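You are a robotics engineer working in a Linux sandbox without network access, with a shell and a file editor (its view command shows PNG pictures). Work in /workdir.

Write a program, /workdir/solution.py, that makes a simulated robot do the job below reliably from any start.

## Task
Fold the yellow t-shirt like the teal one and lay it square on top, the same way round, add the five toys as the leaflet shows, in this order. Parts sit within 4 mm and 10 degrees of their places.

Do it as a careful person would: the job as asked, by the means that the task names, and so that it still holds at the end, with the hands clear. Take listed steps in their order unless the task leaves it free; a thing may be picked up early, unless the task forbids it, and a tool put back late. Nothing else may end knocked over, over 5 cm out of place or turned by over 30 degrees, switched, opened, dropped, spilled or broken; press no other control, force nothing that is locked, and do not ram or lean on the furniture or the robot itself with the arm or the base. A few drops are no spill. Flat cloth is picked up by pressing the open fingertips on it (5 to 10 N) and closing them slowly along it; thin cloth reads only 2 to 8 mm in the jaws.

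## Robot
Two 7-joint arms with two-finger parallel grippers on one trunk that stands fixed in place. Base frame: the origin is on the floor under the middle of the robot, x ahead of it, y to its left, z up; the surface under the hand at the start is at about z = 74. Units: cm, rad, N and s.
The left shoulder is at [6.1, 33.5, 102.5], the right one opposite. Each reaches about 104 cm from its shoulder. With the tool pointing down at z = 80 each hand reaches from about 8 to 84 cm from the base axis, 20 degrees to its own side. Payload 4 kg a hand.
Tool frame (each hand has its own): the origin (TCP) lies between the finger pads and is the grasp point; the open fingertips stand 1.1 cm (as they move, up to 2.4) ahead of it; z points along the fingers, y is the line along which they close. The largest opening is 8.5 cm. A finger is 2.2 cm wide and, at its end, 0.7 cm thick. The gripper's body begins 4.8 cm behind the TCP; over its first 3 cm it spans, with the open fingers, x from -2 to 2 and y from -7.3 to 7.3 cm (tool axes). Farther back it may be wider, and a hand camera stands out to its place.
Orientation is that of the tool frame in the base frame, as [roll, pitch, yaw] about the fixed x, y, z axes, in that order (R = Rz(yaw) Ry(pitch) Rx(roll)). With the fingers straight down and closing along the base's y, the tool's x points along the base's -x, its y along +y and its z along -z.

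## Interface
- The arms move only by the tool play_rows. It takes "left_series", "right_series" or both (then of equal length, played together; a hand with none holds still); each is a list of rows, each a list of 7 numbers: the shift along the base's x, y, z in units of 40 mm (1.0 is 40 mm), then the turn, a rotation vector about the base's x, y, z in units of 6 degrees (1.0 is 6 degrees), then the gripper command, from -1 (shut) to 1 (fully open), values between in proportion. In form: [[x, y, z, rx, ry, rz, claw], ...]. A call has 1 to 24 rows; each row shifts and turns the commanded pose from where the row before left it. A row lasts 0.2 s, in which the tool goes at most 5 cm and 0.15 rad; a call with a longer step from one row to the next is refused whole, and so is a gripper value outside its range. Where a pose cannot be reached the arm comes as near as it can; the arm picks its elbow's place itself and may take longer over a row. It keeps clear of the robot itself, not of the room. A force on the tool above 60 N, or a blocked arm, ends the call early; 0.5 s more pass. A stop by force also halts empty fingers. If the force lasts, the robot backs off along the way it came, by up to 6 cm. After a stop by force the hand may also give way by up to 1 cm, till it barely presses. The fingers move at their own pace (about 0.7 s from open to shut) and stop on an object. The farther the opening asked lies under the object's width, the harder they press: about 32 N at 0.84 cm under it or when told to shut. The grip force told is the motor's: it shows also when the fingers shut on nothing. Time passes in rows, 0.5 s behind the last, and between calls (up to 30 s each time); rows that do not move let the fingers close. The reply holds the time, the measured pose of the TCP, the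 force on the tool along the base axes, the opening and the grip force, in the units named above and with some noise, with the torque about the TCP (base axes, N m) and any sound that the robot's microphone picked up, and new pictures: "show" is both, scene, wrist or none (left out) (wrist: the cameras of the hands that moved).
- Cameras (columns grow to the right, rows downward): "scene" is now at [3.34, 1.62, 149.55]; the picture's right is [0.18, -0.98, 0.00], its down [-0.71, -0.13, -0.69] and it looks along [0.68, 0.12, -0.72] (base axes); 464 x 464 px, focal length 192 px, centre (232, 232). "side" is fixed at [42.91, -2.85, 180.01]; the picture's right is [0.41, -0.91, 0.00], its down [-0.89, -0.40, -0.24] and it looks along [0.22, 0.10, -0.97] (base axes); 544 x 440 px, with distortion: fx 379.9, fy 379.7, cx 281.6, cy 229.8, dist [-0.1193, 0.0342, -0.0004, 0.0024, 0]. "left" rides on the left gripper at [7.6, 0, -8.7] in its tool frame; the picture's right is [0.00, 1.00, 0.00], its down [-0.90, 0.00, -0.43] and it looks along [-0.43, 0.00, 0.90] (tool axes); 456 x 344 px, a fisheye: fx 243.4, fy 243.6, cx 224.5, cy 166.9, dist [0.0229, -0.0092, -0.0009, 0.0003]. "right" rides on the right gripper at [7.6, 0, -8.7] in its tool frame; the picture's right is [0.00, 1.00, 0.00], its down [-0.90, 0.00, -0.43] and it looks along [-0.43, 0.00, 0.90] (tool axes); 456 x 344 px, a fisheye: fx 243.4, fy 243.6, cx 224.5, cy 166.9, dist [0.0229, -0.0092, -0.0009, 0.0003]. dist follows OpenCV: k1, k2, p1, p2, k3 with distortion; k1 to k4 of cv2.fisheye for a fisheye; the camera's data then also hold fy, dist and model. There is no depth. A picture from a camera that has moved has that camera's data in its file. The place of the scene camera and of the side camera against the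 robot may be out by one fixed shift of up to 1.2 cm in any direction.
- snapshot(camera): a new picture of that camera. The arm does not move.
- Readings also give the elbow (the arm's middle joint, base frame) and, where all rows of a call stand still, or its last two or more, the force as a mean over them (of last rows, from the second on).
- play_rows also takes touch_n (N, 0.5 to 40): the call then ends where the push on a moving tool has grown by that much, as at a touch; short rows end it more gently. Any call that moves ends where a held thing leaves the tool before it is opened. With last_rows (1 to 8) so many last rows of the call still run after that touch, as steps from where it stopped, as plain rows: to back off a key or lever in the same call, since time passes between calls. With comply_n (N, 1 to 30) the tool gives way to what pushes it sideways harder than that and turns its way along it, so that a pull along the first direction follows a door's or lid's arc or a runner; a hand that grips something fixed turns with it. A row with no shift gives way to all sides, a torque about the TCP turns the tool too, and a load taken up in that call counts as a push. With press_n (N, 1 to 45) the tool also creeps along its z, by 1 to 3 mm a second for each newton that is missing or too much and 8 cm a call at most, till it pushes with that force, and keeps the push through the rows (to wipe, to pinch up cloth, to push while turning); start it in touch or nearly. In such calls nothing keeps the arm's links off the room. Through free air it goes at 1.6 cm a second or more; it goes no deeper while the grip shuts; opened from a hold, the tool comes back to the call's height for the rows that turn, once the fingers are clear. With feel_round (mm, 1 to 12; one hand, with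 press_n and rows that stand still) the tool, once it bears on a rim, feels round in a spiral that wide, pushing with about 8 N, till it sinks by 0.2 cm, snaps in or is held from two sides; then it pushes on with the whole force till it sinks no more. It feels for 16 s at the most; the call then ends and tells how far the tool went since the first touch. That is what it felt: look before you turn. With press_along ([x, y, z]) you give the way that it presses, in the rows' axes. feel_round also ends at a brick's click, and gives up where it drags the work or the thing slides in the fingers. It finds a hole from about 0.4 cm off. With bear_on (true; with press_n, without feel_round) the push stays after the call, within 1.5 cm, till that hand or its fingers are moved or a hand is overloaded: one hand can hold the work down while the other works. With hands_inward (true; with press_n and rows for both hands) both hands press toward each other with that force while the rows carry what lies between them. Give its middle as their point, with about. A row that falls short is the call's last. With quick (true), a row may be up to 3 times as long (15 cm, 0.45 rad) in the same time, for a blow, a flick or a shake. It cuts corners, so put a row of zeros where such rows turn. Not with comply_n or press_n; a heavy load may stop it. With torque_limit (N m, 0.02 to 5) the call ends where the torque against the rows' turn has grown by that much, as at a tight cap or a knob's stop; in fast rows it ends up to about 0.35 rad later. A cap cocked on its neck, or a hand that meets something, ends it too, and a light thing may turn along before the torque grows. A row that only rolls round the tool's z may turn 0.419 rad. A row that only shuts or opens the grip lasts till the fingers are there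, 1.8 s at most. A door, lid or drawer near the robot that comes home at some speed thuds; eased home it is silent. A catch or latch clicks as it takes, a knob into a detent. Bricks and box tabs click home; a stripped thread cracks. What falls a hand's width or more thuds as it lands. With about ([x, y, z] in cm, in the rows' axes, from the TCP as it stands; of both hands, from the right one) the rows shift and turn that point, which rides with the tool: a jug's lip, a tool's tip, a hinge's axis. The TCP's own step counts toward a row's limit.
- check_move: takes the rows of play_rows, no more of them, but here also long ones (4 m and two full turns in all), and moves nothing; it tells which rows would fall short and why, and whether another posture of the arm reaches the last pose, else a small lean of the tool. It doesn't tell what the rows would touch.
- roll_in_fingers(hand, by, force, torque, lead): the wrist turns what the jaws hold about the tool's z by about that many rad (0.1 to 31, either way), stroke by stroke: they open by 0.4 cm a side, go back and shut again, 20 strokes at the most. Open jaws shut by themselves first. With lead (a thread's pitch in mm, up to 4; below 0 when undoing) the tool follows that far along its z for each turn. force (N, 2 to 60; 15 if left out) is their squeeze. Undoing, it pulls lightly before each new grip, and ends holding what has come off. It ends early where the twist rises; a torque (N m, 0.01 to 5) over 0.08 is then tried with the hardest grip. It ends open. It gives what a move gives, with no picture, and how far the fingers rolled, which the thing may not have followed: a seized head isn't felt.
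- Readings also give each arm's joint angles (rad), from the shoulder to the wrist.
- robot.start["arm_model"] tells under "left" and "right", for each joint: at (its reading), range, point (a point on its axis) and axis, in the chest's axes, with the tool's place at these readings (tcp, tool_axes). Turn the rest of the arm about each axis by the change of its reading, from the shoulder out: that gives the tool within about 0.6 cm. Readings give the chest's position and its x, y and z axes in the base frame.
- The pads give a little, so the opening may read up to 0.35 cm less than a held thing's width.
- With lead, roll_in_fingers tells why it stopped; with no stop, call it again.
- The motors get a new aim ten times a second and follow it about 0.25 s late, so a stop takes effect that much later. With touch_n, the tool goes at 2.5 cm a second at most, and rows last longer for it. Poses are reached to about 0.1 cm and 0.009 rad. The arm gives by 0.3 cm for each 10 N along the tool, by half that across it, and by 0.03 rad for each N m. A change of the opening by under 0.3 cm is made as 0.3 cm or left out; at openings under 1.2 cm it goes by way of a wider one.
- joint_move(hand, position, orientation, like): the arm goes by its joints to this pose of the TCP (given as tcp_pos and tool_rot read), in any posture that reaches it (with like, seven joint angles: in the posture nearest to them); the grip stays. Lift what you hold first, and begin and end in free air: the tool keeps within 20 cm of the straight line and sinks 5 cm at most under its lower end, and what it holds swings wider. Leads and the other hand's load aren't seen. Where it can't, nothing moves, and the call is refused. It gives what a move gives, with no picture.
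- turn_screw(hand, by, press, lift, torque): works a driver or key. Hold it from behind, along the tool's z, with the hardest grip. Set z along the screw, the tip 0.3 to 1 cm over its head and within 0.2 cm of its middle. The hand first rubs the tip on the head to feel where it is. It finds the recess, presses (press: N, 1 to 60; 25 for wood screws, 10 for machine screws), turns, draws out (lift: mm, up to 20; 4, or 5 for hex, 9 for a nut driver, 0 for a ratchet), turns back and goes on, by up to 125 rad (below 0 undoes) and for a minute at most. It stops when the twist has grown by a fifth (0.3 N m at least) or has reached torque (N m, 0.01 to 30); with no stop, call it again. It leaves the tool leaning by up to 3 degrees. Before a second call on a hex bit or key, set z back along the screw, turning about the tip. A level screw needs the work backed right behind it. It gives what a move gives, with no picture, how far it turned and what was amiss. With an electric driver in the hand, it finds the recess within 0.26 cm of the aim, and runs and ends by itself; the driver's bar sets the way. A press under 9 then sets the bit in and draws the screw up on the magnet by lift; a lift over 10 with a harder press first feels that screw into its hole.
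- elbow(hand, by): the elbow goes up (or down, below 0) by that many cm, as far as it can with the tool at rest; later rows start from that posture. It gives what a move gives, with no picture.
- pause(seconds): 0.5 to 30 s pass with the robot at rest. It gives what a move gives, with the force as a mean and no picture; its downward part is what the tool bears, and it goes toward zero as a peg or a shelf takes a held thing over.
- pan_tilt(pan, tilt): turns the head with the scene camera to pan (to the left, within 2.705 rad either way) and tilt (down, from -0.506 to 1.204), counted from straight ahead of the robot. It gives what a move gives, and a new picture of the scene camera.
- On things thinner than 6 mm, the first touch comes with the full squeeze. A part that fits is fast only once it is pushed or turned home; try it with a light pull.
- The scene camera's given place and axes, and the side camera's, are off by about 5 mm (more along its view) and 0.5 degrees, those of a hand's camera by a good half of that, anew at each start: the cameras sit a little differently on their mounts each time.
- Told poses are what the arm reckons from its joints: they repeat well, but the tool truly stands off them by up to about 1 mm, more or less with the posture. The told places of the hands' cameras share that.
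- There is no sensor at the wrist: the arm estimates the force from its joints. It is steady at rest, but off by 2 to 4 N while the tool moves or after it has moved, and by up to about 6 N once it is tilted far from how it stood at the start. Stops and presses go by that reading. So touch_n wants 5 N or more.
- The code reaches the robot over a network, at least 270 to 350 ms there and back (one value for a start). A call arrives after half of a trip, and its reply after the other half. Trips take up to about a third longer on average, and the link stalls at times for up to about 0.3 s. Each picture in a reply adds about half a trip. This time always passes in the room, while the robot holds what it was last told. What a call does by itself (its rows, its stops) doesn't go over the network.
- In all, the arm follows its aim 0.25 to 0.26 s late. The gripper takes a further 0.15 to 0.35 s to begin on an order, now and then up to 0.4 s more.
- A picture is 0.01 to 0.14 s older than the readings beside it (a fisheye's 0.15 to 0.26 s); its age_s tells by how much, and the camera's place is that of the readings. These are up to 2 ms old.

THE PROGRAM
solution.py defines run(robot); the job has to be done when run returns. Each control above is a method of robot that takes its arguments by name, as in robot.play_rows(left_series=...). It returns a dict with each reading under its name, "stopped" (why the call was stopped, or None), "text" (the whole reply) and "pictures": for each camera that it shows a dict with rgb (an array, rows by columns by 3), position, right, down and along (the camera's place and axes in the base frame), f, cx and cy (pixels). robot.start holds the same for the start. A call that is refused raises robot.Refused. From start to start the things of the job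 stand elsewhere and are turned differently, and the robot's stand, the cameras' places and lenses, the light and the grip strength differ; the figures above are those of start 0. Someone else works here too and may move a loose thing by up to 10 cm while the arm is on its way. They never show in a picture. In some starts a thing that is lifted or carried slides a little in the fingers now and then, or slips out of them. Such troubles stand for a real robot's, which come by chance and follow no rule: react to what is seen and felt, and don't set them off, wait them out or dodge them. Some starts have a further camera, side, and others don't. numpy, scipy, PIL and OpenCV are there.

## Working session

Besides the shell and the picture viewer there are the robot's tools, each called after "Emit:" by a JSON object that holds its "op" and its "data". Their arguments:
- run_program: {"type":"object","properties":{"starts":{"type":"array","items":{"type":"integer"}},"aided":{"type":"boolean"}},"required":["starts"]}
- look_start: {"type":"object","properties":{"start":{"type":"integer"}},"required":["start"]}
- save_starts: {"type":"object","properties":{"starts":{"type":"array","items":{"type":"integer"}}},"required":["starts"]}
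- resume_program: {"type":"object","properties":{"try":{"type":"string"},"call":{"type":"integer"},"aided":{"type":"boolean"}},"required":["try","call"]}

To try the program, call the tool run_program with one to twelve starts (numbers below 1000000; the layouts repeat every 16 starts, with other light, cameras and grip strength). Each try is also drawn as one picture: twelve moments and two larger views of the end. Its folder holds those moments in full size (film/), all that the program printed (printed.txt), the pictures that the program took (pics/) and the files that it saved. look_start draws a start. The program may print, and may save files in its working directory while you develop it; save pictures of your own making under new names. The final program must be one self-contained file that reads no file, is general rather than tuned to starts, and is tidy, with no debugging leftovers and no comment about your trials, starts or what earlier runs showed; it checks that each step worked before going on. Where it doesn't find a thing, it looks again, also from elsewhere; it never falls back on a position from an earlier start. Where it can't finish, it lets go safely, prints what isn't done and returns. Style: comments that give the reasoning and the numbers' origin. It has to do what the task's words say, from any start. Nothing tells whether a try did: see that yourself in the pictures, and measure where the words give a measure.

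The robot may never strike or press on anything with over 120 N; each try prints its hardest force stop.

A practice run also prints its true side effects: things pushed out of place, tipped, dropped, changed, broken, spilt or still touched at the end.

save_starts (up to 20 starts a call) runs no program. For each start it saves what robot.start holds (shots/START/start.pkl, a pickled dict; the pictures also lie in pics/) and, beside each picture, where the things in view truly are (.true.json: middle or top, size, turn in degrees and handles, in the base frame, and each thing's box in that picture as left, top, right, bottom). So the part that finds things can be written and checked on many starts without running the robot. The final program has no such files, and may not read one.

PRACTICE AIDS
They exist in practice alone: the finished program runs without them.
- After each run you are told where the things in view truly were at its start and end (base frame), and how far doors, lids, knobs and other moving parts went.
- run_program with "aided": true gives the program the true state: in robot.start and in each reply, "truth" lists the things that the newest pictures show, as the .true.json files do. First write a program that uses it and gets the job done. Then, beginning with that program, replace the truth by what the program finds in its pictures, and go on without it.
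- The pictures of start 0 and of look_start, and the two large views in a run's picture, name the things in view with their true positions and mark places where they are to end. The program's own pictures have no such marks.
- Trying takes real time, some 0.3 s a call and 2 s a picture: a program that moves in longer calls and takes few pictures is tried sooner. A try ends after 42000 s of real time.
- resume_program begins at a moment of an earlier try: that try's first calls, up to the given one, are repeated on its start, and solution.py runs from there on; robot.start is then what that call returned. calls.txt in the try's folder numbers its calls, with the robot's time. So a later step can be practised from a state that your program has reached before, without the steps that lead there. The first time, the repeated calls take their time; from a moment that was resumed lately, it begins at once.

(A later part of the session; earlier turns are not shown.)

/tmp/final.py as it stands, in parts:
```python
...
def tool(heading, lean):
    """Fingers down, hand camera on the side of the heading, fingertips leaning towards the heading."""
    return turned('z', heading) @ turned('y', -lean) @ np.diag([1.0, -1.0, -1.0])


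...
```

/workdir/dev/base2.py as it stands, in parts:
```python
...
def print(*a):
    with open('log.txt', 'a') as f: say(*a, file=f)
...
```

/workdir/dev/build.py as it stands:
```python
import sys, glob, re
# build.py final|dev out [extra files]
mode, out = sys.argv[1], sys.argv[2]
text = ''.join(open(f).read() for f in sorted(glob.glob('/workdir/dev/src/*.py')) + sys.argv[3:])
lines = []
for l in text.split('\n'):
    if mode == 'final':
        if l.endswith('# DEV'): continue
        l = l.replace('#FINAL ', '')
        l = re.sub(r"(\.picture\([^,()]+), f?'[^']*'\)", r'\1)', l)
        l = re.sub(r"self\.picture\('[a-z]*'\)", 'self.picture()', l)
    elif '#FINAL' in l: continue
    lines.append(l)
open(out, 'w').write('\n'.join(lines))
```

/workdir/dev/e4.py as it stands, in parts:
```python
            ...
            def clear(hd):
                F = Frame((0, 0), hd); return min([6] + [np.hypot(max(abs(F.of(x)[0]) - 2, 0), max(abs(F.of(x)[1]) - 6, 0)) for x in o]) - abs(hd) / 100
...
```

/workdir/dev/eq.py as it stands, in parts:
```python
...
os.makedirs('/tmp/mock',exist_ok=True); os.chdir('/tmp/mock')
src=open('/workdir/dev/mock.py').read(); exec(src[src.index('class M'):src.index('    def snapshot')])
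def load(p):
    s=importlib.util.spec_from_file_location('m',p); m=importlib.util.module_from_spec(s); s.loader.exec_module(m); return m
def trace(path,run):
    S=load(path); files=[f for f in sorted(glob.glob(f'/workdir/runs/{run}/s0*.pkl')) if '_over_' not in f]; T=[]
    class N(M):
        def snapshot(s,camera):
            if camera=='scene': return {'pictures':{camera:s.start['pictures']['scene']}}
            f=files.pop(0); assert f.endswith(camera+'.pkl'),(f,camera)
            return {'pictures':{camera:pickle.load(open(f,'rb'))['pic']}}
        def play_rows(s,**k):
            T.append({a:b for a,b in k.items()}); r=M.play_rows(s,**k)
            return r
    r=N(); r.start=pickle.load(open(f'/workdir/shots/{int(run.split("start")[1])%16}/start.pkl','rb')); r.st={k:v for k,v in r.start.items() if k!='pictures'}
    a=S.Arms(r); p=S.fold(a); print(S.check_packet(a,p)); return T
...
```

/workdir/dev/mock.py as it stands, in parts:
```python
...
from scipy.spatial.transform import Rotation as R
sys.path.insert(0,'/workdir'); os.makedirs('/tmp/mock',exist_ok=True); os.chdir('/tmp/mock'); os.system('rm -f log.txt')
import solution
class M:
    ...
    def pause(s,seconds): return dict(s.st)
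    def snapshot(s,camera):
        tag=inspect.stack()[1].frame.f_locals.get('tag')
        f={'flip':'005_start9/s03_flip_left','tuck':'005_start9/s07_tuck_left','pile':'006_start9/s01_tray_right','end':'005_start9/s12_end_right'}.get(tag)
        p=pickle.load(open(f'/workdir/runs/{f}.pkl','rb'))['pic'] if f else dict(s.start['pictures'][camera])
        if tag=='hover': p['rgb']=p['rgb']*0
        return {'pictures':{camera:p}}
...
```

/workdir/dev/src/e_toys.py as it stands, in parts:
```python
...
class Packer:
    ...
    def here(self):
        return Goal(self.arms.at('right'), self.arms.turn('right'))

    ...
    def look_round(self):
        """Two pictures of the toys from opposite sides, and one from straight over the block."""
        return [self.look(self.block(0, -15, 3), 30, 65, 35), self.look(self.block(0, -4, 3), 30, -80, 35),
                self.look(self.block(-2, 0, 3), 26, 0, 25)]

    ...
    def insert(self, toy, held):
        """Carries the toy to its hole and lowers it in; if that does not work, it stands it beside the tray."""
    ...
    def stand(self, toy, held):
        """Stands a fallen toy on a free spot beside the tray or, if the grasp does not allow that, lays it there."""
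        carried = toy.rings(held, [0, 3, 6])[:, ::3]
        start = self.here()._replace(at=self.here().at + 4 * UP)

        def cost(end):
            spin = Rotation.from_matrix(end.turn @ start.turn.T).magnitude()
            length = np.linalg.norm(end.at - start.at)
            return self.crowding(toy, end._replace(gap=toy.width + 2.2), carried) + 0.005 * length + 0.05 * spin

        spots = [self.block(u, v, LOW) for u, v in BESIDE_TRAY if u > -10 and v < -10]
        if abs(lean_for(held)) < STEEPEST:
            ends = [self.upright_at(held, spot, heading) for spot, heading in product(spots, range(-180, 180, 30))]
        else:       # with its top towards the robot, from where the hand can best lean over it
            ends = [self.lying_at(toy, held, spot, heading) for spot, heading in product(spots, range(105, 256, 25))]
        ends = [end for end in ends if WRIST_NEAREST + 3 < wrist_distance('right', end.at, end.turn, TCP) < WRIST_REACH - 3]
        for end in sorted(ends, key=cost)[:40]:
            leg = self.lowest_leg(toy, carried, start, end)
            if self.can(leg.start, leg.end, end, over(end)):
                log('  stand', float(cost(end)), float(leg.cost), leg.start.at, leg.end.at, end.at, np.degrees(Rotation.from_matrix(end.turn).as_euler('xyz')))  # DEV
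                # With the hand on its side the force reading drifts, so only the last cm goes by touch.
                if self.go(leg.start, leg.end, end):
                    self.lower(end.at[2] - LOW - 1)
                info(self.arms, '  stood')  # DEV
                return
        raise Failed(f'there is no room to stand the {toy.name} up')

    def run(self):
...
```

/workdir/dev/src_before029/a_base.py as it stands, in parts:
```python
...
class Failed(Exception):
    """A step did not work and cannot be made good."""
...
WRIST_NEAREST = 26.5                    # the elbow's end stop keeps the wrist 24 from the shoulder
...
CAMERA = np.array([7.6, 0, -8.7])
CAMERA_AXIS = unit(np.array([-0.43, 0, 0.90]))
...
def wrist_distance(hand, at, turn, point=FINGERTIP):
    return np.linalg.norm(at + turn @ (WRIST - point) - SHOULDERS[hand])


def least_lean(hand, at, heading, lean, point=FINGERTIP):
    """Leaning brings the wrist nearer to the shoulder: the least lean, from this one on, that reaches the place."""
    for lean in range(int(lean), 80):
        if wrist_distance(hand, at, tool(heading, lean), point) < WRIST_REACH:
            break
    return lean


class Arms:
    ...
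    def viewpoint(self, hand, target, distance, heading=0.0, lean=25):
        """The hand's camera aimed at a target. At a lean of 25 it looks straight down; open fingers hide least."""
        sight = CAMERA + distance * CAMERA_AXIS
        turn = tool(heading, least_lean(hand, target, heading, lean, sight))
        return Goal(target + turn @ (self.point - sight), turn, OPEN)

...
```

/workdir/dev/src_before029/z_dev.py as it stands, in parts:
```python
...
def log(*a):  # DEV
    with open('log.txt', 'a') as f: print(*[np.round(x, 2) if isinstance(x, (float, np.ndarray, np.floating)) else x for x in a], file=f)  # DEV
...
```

```bash
cd /workdir; for n in 249 252 253; do echo "=== $n"; grep -v -E "TRUTH|seated|^block" runs/029_start$n/log.txt | tail -24 | cut -c1-260; tail -4 runs/029_start$n/joints.txt | cut -c1-260; done
```

```text
=== 249
  close dough tub [ 64.11 -40.56  77.3 ] [0. 0. 1.] 0.79
  grasp [ 64.11 -40.56  79.9 ] [180. -15.   0.] 0.0
  grip t=357.9 real=1259 l [ 54.3  28.9 101.7] 8.51 0.1 r [ 64.1 -40.6  79.9] 4.0 22.5
  way 0.09 [ 64.1  -40.56  80.91] [ 61.05 -34.71  80.91] [ 61.05 -34.71  84.71] [ 60.09 -22.71  84.71]
  match 0.97 0.0
  stopped stopped in row 10 (right hand): the force on the tool changed by as much as was asked; the commanded pose now lies on the row's line, as far along as the tool got
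  in 0.18 t=373.0 real=1312 l [ 54.3  28.9 101.7] 8.51 0.2 r [ 60.2 -22.7  80.3] 4.0 22.7
  pose chalk [ 72.16 -37.64  78.5 ] [0. 0. 1.] 0.9
  pose bead tube [ 79.45 -43.68  77.9 ] [0. 0. 1.] 0.82
  close chalk [ 72.22 -37.58  78.5 ] [0. 0. 1.] 0.87
  grasp [ 72.22 -37.58  81.5 ] [180. -15.   0.] 0.0
  grip t=408.2 real=1405 l [ 54.4  28.9 101.7] 8.51 0.0 r [ 72.3 -37.6  81.5] 2.37 17.6
  SABOTAGE chalk (0, 'wall', 0) 0 0
  pose chalk [ 65.36 -28.52  75.25] [ 0.99 -0.12  0.  ] 0.91
  pose bead tube [ 79.42 -43.62  77.9 ] [0. 0. 1.] 0.87
  close chalk [ 65.49 -28.49  75.25] [ 0.99 -0.12  0.  ] 0.9
  grasp [ 68.81 -28.87  76.86] [180.    12.    -6.67] 2.84
  shove 2.32 [ 58.76 -28.93  77.12] [ 69.89 -30.23  77.12] [180. -15.  90.]
  pose chalk [ 74.62 -27.59  75.25] [-0.99 -0.11  0.  ] 0.86
  pose bead tube [ 79.45 -43.71  77.9 ] [0. 0. 1.] 0.87
  close chalk [ 74.89 -27.47  75.25] [-0.99 -0.11  0.  ] 0.87
  grasp [ 76.87 -27.25  76.9 ] [ 180.      0.   -173.58] 0.59
  grip t=528.6 real=1669 l [ 54.3  28.9 101.7] 8.51 0.1 r [ 77.  -27.3  77. ] 2.3 17.1
failed t=528.6 real=1722 l [ 54.3  28.9 101.7] 8.51 0.1 r [ 77.  -27.3  77. ] 2.3 17.1
519.8 1 r [76.9, -27.2, 89.0] [0.15, 1.3, 1.31, 0.13, -1.28, 1.81, -3.05] [46.0, -28.0, 113.0] [2.5, 1.4, 1.5] 
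525.5 24 r [77.0, -27.3, 77.4] [0.3, 1.43, 1.4, 0.49, -1.35, 1.62, -2.85] [46.0, -22.0, 108.0] [2.0, 1.6, 3.0] 
526.5 1 r [76.9, -27.2, 77.0] [0.3, 1.44, 1.39, 0.49, -1.35, 1.61, -2.84] [46.0, -22.0, 108.0] [2.1, 2.1, 2.9] 
528.6 3 r [77.0, -27.3, 77.0] [0.3, 1.44, 1.39, 0.49, -1.35, 1.61, -2.84] [46.0, -22.0, 108.0] [2.2, 2.1, 2.9] 
=== 252
  in 0.19 t=102.1 real=320 l [ 45.   34.2 101.6] 8.51 0.0 r [ 38.8 -17.7  82.1] 3.13 12.9
  pose kaleidoscope [ 43.75 -30.57  79.25] [0. 0. 1.] 0.85
  pose dough tub [ 63.15 -26.32  77.3 ] [0. 0. 1.] 0.76
  pose chalk [ 59.07 -33.19  78.5 ] [0. 0. 1.] 0.91
  pose bead tube [ 53.41 -26.06  77.9 ] [0. 0. 1.] 0.84
  close kaleidoscope [ 43.75 -30.67  79.25] [0. 0. 1.] 0.84
  grasp [ 43.75 -30.67  83.  ] [180. -15.   0.] 0.0
  grip t=142.9 real=465 l [ 45.   34.2 101.6] 8.51 0.0 r [ 43.7 -30.7  83. ] 2.88 20.5
  SABOTAGE kaleidoscope (0, 'wall', 180) -6 0
  stopped stopped in row 3 (right hand): the force on the tool changed by as much as was asked; the commanded pose now lies on the row's line, as far along as the tool got
  pose kaleidoscope [ 38.35 -22.99  75.45] [-1.    0.05  0.  ] 0.81
  pose dough tub [ 63.16 -26.31  77.3 ] [0. 0. 1.] 0.77
  pose chalk [ 59.08 -33.19  78.5 ] [0. 0. 1.] 0.9
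  pose bead tube [ 53.41 -26.05  77.9 ] [0. 0. 1.] 0.84
  close kaleidoscope [ 38.3  -23.03  75.45] [-1.    0.07  0.  ] 0.85
  grasp [ 34.26 -22.77  76.87] [-180.     12.    176.25] 2.79
  shove 1.01 [ 45.38 -24.66  77.12] [ 40.19 -24.32  77.12] [-180.  -15.   60.]
  pose kaleidoscope [ 33.77 -22.71  75.45] [-1.    0.06  0.  ] 0.78
  pose dough tub [ 63.16 -26.31  77.3 ] [0. 0. 1.] 0.78
  pose chalk [ 59.1  -33.22  78.5 ] [0. 0. 1.] 0.9
  pose bead tube [ 53.42 -26.06  77.9 ] [0. 0. 1.] 0.83
  travel by joints ['right hand out of reach, approached as far as the arm can: row 6 (row 6: joint 4 at its end (1 is at the shoulder); short by 1.6 cm and 0.0 rad)']
  short ['right hand out of reach, approached as far as the arm can: row 1 (row 1: joint 4 at its end (1 is at the shoulder); short by 1.8 cm and 0.0 rad)'] [{'right': array([ 31.8, -28.7,  89. ])}]
failed t=262.5 real=936 l [ 45.   34.2 101.6] 8.51 0.1 r [ 31.8 -28.7  94.3] 8.49 0.1
253.5 7 r [35.1, -25.9, 89.8] [-0.84, 0.34, -1.5, 2.53, 1.3, 0.6, -1.72] [14.0, -44.0, 142.0] [0.1, -1.2, -0.1] 
255.0 3 r [35.1, -26.0, 96.0] [-1.21, 0.44, -2.01, 2.39, 0.99, 0.88, -1.42] [11.0, -50.0, 141.0] [1.6, -1.5, -0.4] 
260.8 0 r [31.8, -28.7, 96.0] [0.04, -0.28, -0.2, 2.49, 0.1, 0.51, -0.32] [-6.0, -34.0, 143.0] [-0.2, -2.8, 0.7] 
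262.5 2 r [31.8, -28.7, 94.3] [-0.24, -0.25, -0.41, 2.53, -0.06, 0.42, -0.14] [-5.0, -31.0, 143.0] [1.0, -1.2, 0.6] 
=== 253
  match 0.93 0.0
  in 0.21 t=208.6 real=761 l [ 44.3  38.6 101.6] 8.51 0.1 r [ 50.3 -12.8  80.5] 3.97 20.3
  pose chalk [ 35.42 -34.16  78.5 ] [0. 0. 1.] 0.85
  pose bead tube [ 59.98 -30.84  77.9 ] [0. 0. 1.] 0.87
  close chalk [ 35.56 -34.09  78.5 ] [0. 0. 1.] 0.87
  grasp [ 35.56 -34.09  81.5 ] [180. -15.  15.] 0.0
  grip t=247.3 real=907 l [ 44.3  38.6 101.6] 8.51 0.1 r [ 35.7 -34.2  81.6] 2.37 19.8
  SABOTAGE chalk (0, 'wall', 0) 0 0
  stopped stopped in row 6 (right hand): the force on the tool changed by as much as was asked; the commanded pose now lies on the row's line, as far along as the tool got
  pose chalk [ 55.32 -18.08  75.25] [-1.    0.02  0.  ] 0.92
  pose bead tube [ 59.99 -30.82  77.9 ] [0. 0. 1.] 0.86
  close chalk [ 55.52 -18.12  75.25] [-1.    0.02  0.  ] 0.91
  grasp [ 55.02 -18.11  76.9 ] [180.     0.   178.59] 4.5
  shove 1.44 [ 62.2  -19.5   77.12] [ 42.01 -19.01  77.12] [180. -15.  90.]
  pose chalk [ 37.07 -17.21  75.25] [-1.    0.07  0.  ] 0.87
  pose bead tube [ 59.97 -30.85  77.9 ] [0. 0. 1.] 0.86
  close chalk [ 37.01 -17.08  75.25] [-1.    0.07  0.  ] 0.84
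  grasp [ 33.67 -16.84  76.86] [-180.     12.    175.79] 1.81
  shove 1.12 [ 43.64 -18.79  77.12] [ 38.46 -18.41  77.12] [180. -15.  90.]
  pose chalk [ 33.05 -16.73  75.25] [ 1.   -0.06  0.  ] 0.82
  pose bead tube [ 60.   -30.82  77.9 ] [0. 0. 1.] 0.86
  travel by joints ['right hand out of reach, approached as far as the arm can: row 6 (row 6: joint 4 at its end (1 is at the shoulder); short by 2.4 cm and 0.0 rad)']
  short ['right hand out of reach, approached as far as the arm can: row 2 (row 2: joint 4 at its end (1 is at the shoulder); short by 2.9 cm and 0.0 rad)'] [{'right': array([ 31.1, -22.7,  89. ])}]
failed t=413.9 real=1428 l [ 44.3  38.6 101.6] 8.51 0.0 r [ 31.1 -22.7  92. ] 8.51 0.2
405.4 6 r [32.9, -21.3, 89.4] [-0.38, 0.18, -1.17, 2.53, 1.18, 0.5, -1.82] [12.0, -36.0, 144.0] [0.5, 1.2, -0.9] 
407.5 3 r [32.9, -21.3, 96.0] [-1.18, 0.29, -2.06, 2.38, 0.87, 0.79, -1.46] [9.0, -44.0, 143.0] [0.0, 0.8, -0.5] 
412.1 0 r [31.2, -22.7, 96.0] [-0.17, -0.26, -0.65, 2.44, 0.08, 0.53, -0.55] [-5.0, -32.0, 143.0] [0.5, 0.9, -1.8] 
413.9 2 r [31.1, -22.7, 92.0] [-0.61, -0.21, -1.07, 2.53, 0.05, 0.32, -0.53] [-2.0, -28.0, 144.0] [-0.3, 1.1, 0.1] 
```

```bash
cd /workdir && for d in runs/029_*; do echo "$d: $(grep -E 'SABOTAGE|shove|BLOCKED|  stand|  in |stopped|no place|set down|travel by' $d/log.txt | sed -E 's/^ *//; s/^SABOTAGE (\w+).*/[\1]/; s/^shove ([0-9.]+).*/shove/; s/^BLOCKED.*/BLOCKED/; s/^stand.*/stand/; s/^in ([-0-9.]+).*/in/; s/^stopped.*left the tool.*/DROP/; s/^stopped.*(touch|push).*/t/; s/^set down.*/setdown/; s/^travel by.*/JOINTS/' | tr '\n' ' ')"; done | cut -c1-400
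```

```text
runs/029_start240: [bubble] shove stand stopped stopped in row 5 (right hand): the force on the tool changed by as much as was asked; the commanded pose now lies on the row's line, as far along as the tool got stand stopped stopped in row 5 (right hand): the force on the tool changed by as much as was asked; the commanded pose now lies on the row's line, as far along as the tool got in in in in [b
runs/029_start241: stopped stopped in row 10 (right hand): the force on the tool changed by as much as was asked; the commanded pose now lies on the row's line, as far along as the tool got in [kaleidoscope] shove shove stand stopped stopped in row 4 (right hand): the force on the tool changed by as much as was asked; the commanded pose now lies on the row's line, as far along as the tool got JOIN
runs/029_start242: stopped stopped in row 10 (right hand): the force on the tool changed by as much as was asked; the commanded pose now lies on the row's line, as far along as the tool got in stopped stopped in row 10 (right hand): the force on the tool changed by as much as was asked; the commanded pose now lies on the row's line, as far along as the tool got in [dough] stopped stopped in row 9 
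runs/029_start243: stopped stopped in row 10 (right hand): the force on the tool changed by as much as was asked; the commanded pose now lies on the row's line, as far along as the tool got in in no place stopped stopped in row 10 (right hand): the force on the tool changed by as much as was asked; the commanded pose now lies on the row's line, as far along as the tool got in [chalk] stand stopped
runs/029_start245: stopped stopped in row 10 (right hand): the force on the tool changed by as much as was asked; the commanded pose now lies on the row's line, as far along as the tool got in [kaleidoscope] shove stand stopped stopped in row 4 (right hand): the force on the tool changed by as much as was asked; the commanded pose now lies on the row's line, as far along as the tool got in stopped
runs/029_start246: no place stopped stopped in row 10 (right hand): the force on the tool changed by as much as was asked; the commanded pose now lies on the row's line, as far along as the tool got in stopped stopped in row 10 (right hand): the force on the tool changed by as much as was asked; the commanded pose now lies on the row's line, as far along as the tool got in stopped stopped in row 1
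runs/029_start249: in in DROP stand DROP stand stopped stopped in row 5 (right hand): the force on the tool changed by as much as was asked; the commanded pose now lies on the row's line, as far along as the tool got stopped stopped in row 10 (right hand): the force on the tool changed by as much as was asked; the commanded pose now lies on the row's line, as far along as the tool got in [chalk] s
runs/029_start251: in stopped stopped in row 10 (right hand): the force on the tool changed by as much as was asked; the commanded pose now lies on the row's line, as far along as the tool got in [dough] stopped stopped in row 10 (right hand): the force on the tool changed by as much as was asked; the commanded pose now lies on the row's line, as far along as the tool got in in [bead] stopped stop
runs/029_start252: stopped stopped in row 10 (right hand): the force on the tool changed by as much as was asked; the commanded pose now lies on the row's line, as far along as the tool got in [kaleidoscope] stopped stopped in row 3 (right hand): the force on the tool changed by as much as was asked; the commanded pose now lies on the row's line, as far along as the tool got shove JOINTS 
runs/029_start253: stopped stopped in row 10 (right hand): the force on the tool changed by as much as was asked; the commanded pose now lies on the row's line, as far along as the tool got in stopped stopped in row 10 (right hand): the force on the tool changed by as much as was asked; the commanded pose now lies on the row's line, as far along as the tool got in in [chalk] stopped stopped in row
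runs/029_start254: stopped stopped in row 6 (right hand): the force on the tool changed by as much as was asked; the commanded pose now lies on the row's line, as far along as the tool got in stopped stopped in row 3 (right hand): the force on the tool changed by as much as was asked; the commanded pose now lies on the row's line, as far along as the tool got in stopped stopped in row 8 (right han
runs/029_start255: [bubble] stand stopped stopped in row 3 (right hand): the force on the tool changed by as much as was asked; the commanded pose now lies on the row's line, as far along as the tool got stopped stopped in row 10 (right hand): the force on the tool changed by as much as was asked; the commanded pose now lies on the row's line, as far along as the tool got in stopped stopped in row
```

```bash
cd /workdir && cat > dev/toyrep.sh <<'EOF'
for d in /workdir/runs/$1_*; do echo "$(basename $d): $(grep -v 'changed by as much' $d/log.txt | grep -E 'SABOTAGE|shove|BLOCKED|  stand|  in |stopped|set down|travel by|^failed' | sed -E 's/^ *//; s/^SABOTAGE (\w+).*/[\1]/; s/^shove ([0-9.]+).*/shove/; s/^BLOCKED.*/BLOCKED/; s/^stand.*/stand/; s/^in ([-0-9.]+).*/in/; s/^stopped.*left the tool.*/DROP/; s/^set down.*/setdown/; s/^travel by.*/JOINTS/; s/^failed.*/FAILED/' | tr '\n' ' ')"; done | cut -c1-300
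EOF
sh dev/toyrep.sh 029; grep -h -A12 "shove" runs/029_start25[15]/log.txt runs/029_start246/log.txt | grep -E "shove|gift tray|^block|close" | cut -c1-150 | head -40; python3 - <<'EOF'
import pickle
s=pickle.load(open('/workdir/shots/1/start.pkl','rb')); m=s['arm_model']['right']
for k,v in m.items():
    if isinstance(v,list) and isinstance(v[0],dict):
        for j in v: print(j)
    else: print(k,v)
EOF
```

```text
029_start240: [bubble] shove stand stand in in in in [bead] shove stand in 
029_start241: in [kaleidoscope] shove shove stand JOINTS in in in [bead] shove stand stand in 
029_start242: in in [dough] in [chalk] stand in in 
029_start243: in in in [chalk] stand in in 
029_start245: in [kaleidoscope] shove stand in in in [bead] JOINTS stand JOINTS in 
029_start246: in in in [chalk] shove stand JOINTS in in 
029_start249: in in DROP stand DROP stand in [chalk] shove FAILED 
029_start251: in in [dough] in in [bead] shove shove stand BLOCKED shove stand in 
029_start252: in [kaleidoscope] shove JOINTS FAILED 
029_start253: in in in [chalk] shove shove JOINTS FAILED 
029_start254: in in in in [dough] in in [bead] shove stand DROP JOINTS shove stand stand in 
029_start255: [bubble] stand in in in [chalk] shove stand stand JOINTS in in 
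  shove 2.08 [ 63.22 -38.64  77.12] [ 74.42 -38.64  77.12] [180. -15.  90.]
block [ 65.09 -32.26  74.  ] -0.12 0.79
  close bead tube [ 79.45 -37.64  75.75] [0.99 0.12 0.  ] 0.89
  shove 6.48 [ 73.16 -39.5   77.12] [ 78.32 -38.88  77.12] [-180.  -15.   60.]
block [ 65.1  -32.29  74.  ] -0.12 0.76
  close bead tube [ 83.26 -36.57  75.75] [0.97 0.25 0.  ] 0.89
  shove 0.92 [ 61.78 -45.38  77.12] [ 62.1  -50.57  77.12] [180. -15. -60.]
block [ 65.09 -32.28  74.  ] -0.12 0.73
  close bead tube [ 62.48 -56.22  75.75] [-0.06  1.    0.  ] 0.87
  shove 1.19 [ 59.24 -39.3   77.12] [ 45.04 -39.38  77.12] [180. -15.  90.]
block [ 54.93 -32.71  74.  ] -0.27 0.69
  close chalk [ 39.81 -37.1   75.25] [ 1.   -0.03  0.  ] 0.76
  shove 1.22 [ 66.2  -29.    77.12] [ 52.   -29.16  77.12] [180. -15.  90.]
block [ 59.93 -22.65  74.  ] -0.22 0.71
  close chalk [ 46.87 -27.18  75.25] [-1. -0.  0.] 0.82
at [0.75643, 0.47054, 1.19625, 1.6263, -0.44838, 1.35228, -2.63789]
range [[-3.05433, 3.05433], [-2.19911, 2.19911], [-3.05433, 3.05433], [0.03491, 2.53073], [-3.05433, 3.05433], [-2.04204, 2.04204], [-3.05433, 3.05433]]
point [[6.0, -33.0, -12.84], [6.37, -33.39, 0.0], [13.74, -27.31, 18.75], [20.91, -20.23, 37.23], [38.98, -29.48, 32.48], [48.06, -34.44, 30.2], [48.1, -34.42, 13.46]]
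axis [[0.0, 0.0, 1.0], [-0.6863, 0.7273, 0.0], [-0.3297, -0.3112, -0.8913], [0.3521, 0.8354, -0.4219], [-0.8563, 0.4696, 0.2151], [0.4811, 0.8767, 0.0015], [-0.0023, -0.0005, 1.0]]
slides [False, False, False, False, False, False, False]
tcp [48.14, -34.41, -0.75]
tool_axes [[-1.0, -0.0018, -0.0023], [-0.0018, 1.0, 0.0005], [0.0023, 0.0005, -1.0]]
```

```bash
cd /workdir && grep -h "  stand " runs/0{16,17,20,29}_*/log.txt | awk '{printf "%s/%s ", $2,$3}'; echo; grep -n "least_lean" dev/src/*.py | cut -c1-170
```

```text
0.14/0.15 0.17/0.15 0.11/0.13 0.22/0.06 0.13/0.13 0.11/0.13 0.17/0.15 0.11/0.12 0.18/0.22 0.13/0.14 0.1/0.13 0.09/0.12 0.09/0.13 0.09/0.12 0.09/0.12 0.1/0.13 0.11/0.13 0.1/0.01 0.09/0.12 0.09/0.12 0.15/0.23 0.1/0.13 0.15/0.41 0.12/0.13 0.08/0.12 0.06/0.02 0.17/0.28 0.12/0.13 0.14/0.03 0.2/0.13 0.12/0.1 0.14/0.14 0.09/0.12 0.11/0.01 0.11/0.13 0.12/0.02 0.1/0.13 0.12/0.14 0.13/0.13 0.09/0.02 0.13/0.12 0.14/0.09 0.1/0.01 0.09/0.13 0.12/0.05 0.1/0.0 0.12/0.13 0.17/0.37 0.1/0.13 0.15/0.04 0.14/0.04 0.17/0.15 0.16/0.24 0.12/0.05 0.11/0.0 0.11/0.13 0.12/0.13 0.16/0.04 0.14/0.13 0.17/0.15 0.14/0.14 0.14/0.14 0.18/0.15 0.09/0.12 0.12/0.11 0.12/0.05 0.1/0.13 0.52/0.24 0.17/0.15 0.11/0.13 
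dev/src/a_base.py:198:def least_lean(hand, at, heading, lean, point=FINGERTIP):
dev/src/a_base.py:282:        turn = tool(heading, least_lean(hand, target, heading, lean, sight))
dev/src/c_fold.py:87:    return Goal(at, tool(heading, least_lean('left', at, heading, lean)))
dev/src/c_fold.py:226:            goal = Goal(at, tool(heading, least_lean(hand, at, heading, STRIP_LEAN)))
dev/src/c_fold.py:259:            lean = least_lean(hand, pile(5, side * 10, 3), pile.yaw + heading, 22)
```

```bash
cd /workdir && python3 - <<'EOF'
def edit(p,*pairs):
    s=open(p).read()
    for a,b in pairs:
        assert s.count(a)==1,a; s=s.replace(a,b)
    open(p,'w').write(s)
edit('/workdir/dev/src/a_base.py',("""        sight = CAMERA + distance * CAMERA_AXIS
        turn = tool(heading, least_lean(hand, target, heading, lean, sight))
""","""        for extra in range(20):     # near the robot, the elbow only bends enough if the hand keeps farther off
            sight = CAMERA + (distance + extra) * CAMERA_AXIS
            turn = tool(heading, least_lean(hand, target, heading, lean, sight))
            if wrist_distance(hand, target, turn, sight) > WRIST_NEAREST:
                break
"""))
edit('/workdir/dev/src/e_toys.py',("""        for end in sorted(ends, key=cost)[:40]:
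""","""        for end in sorted((end for end in ends if cost(end) < 1), key=cost):
"""),("""        raise Failed(f'there is no room to stand the {toy.name} up')
""","""        self.blocked.append(self.here())        # the wrist cannot turn from this grasp; the next round takes another
"""))
EOF
python3 dev/build.py final solution.py && python3 dev/lint.py solution.py | grep -v "unused local"; awk 'length>130' solution.py; cp solution.py dev/sol_030.py
cat > /tmp/m30.py <<'EOF'
import sys,pickle,glob,os,numpy as np
from scipy.spatial.transform import Rotation as R
os.makedirs('/tmp/mock',exist_ok=True); os.chdir('/tmp/mock'); sys.path.insert(0,'/workdir')
src=open('/workdir/dev/mock.py').read(); exec(src[src.index('class M'):src.index('    def snapshot')])
import solution as S
run='020_start235'
files=[f for f in sorted(glob.glob(f'/workdir/runs/{run}/s0*.pkl'))]
i=[k for k,f in enumerate(files) if '_bench_' in f][1]
files.insert(i,'/workdir/runs/026_start235/s001_laid_left.pkl')
class N(M):
    def snapshot(s,camera):
        if camera=='scene': return {'pictures':{camera:s.start['pictures']['scene']}}
        if not files: raise S.Failed('mock end')
        f=files.pop(0); print(f.split('/')[-1],end=' '); assert f.endswith(camera+'.pkl'),(f,camera)
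        if '_end_' in f: files.clear()
        return {'pictures':{camera:pickle.load(open(f,'rb'))['pic']}}
r=N(); r.start=pickle.load(open(f'/workdir/shots/11/start.pkl','rb')); r.st={k:v for k,v in r.start.items() if k!='pictures'}
S.run(r)
EOF
python3 /tmp/m30.py
```

```text
unused globals {'run'}
unused methods []
unread attrs set()
s001_pile_right.pkl s002_bench_left.pkl s003_hover_left.pkl s004_hover_right.pkl s001_laid_left.pkl s005_bench_left.pkl s006_hover_left.pkl s007_hover_right.pkl s008_bench_left.pkl s009_pile_right.pkl s010_hover_left.pkl s011_hover_right.pkl s012_end_right.pkl Not done: the yellow shirt lies on the teal one, but not neatly (a part sticks out by 1.6 cm).
Not done: not all the toys are in (mock end).
```

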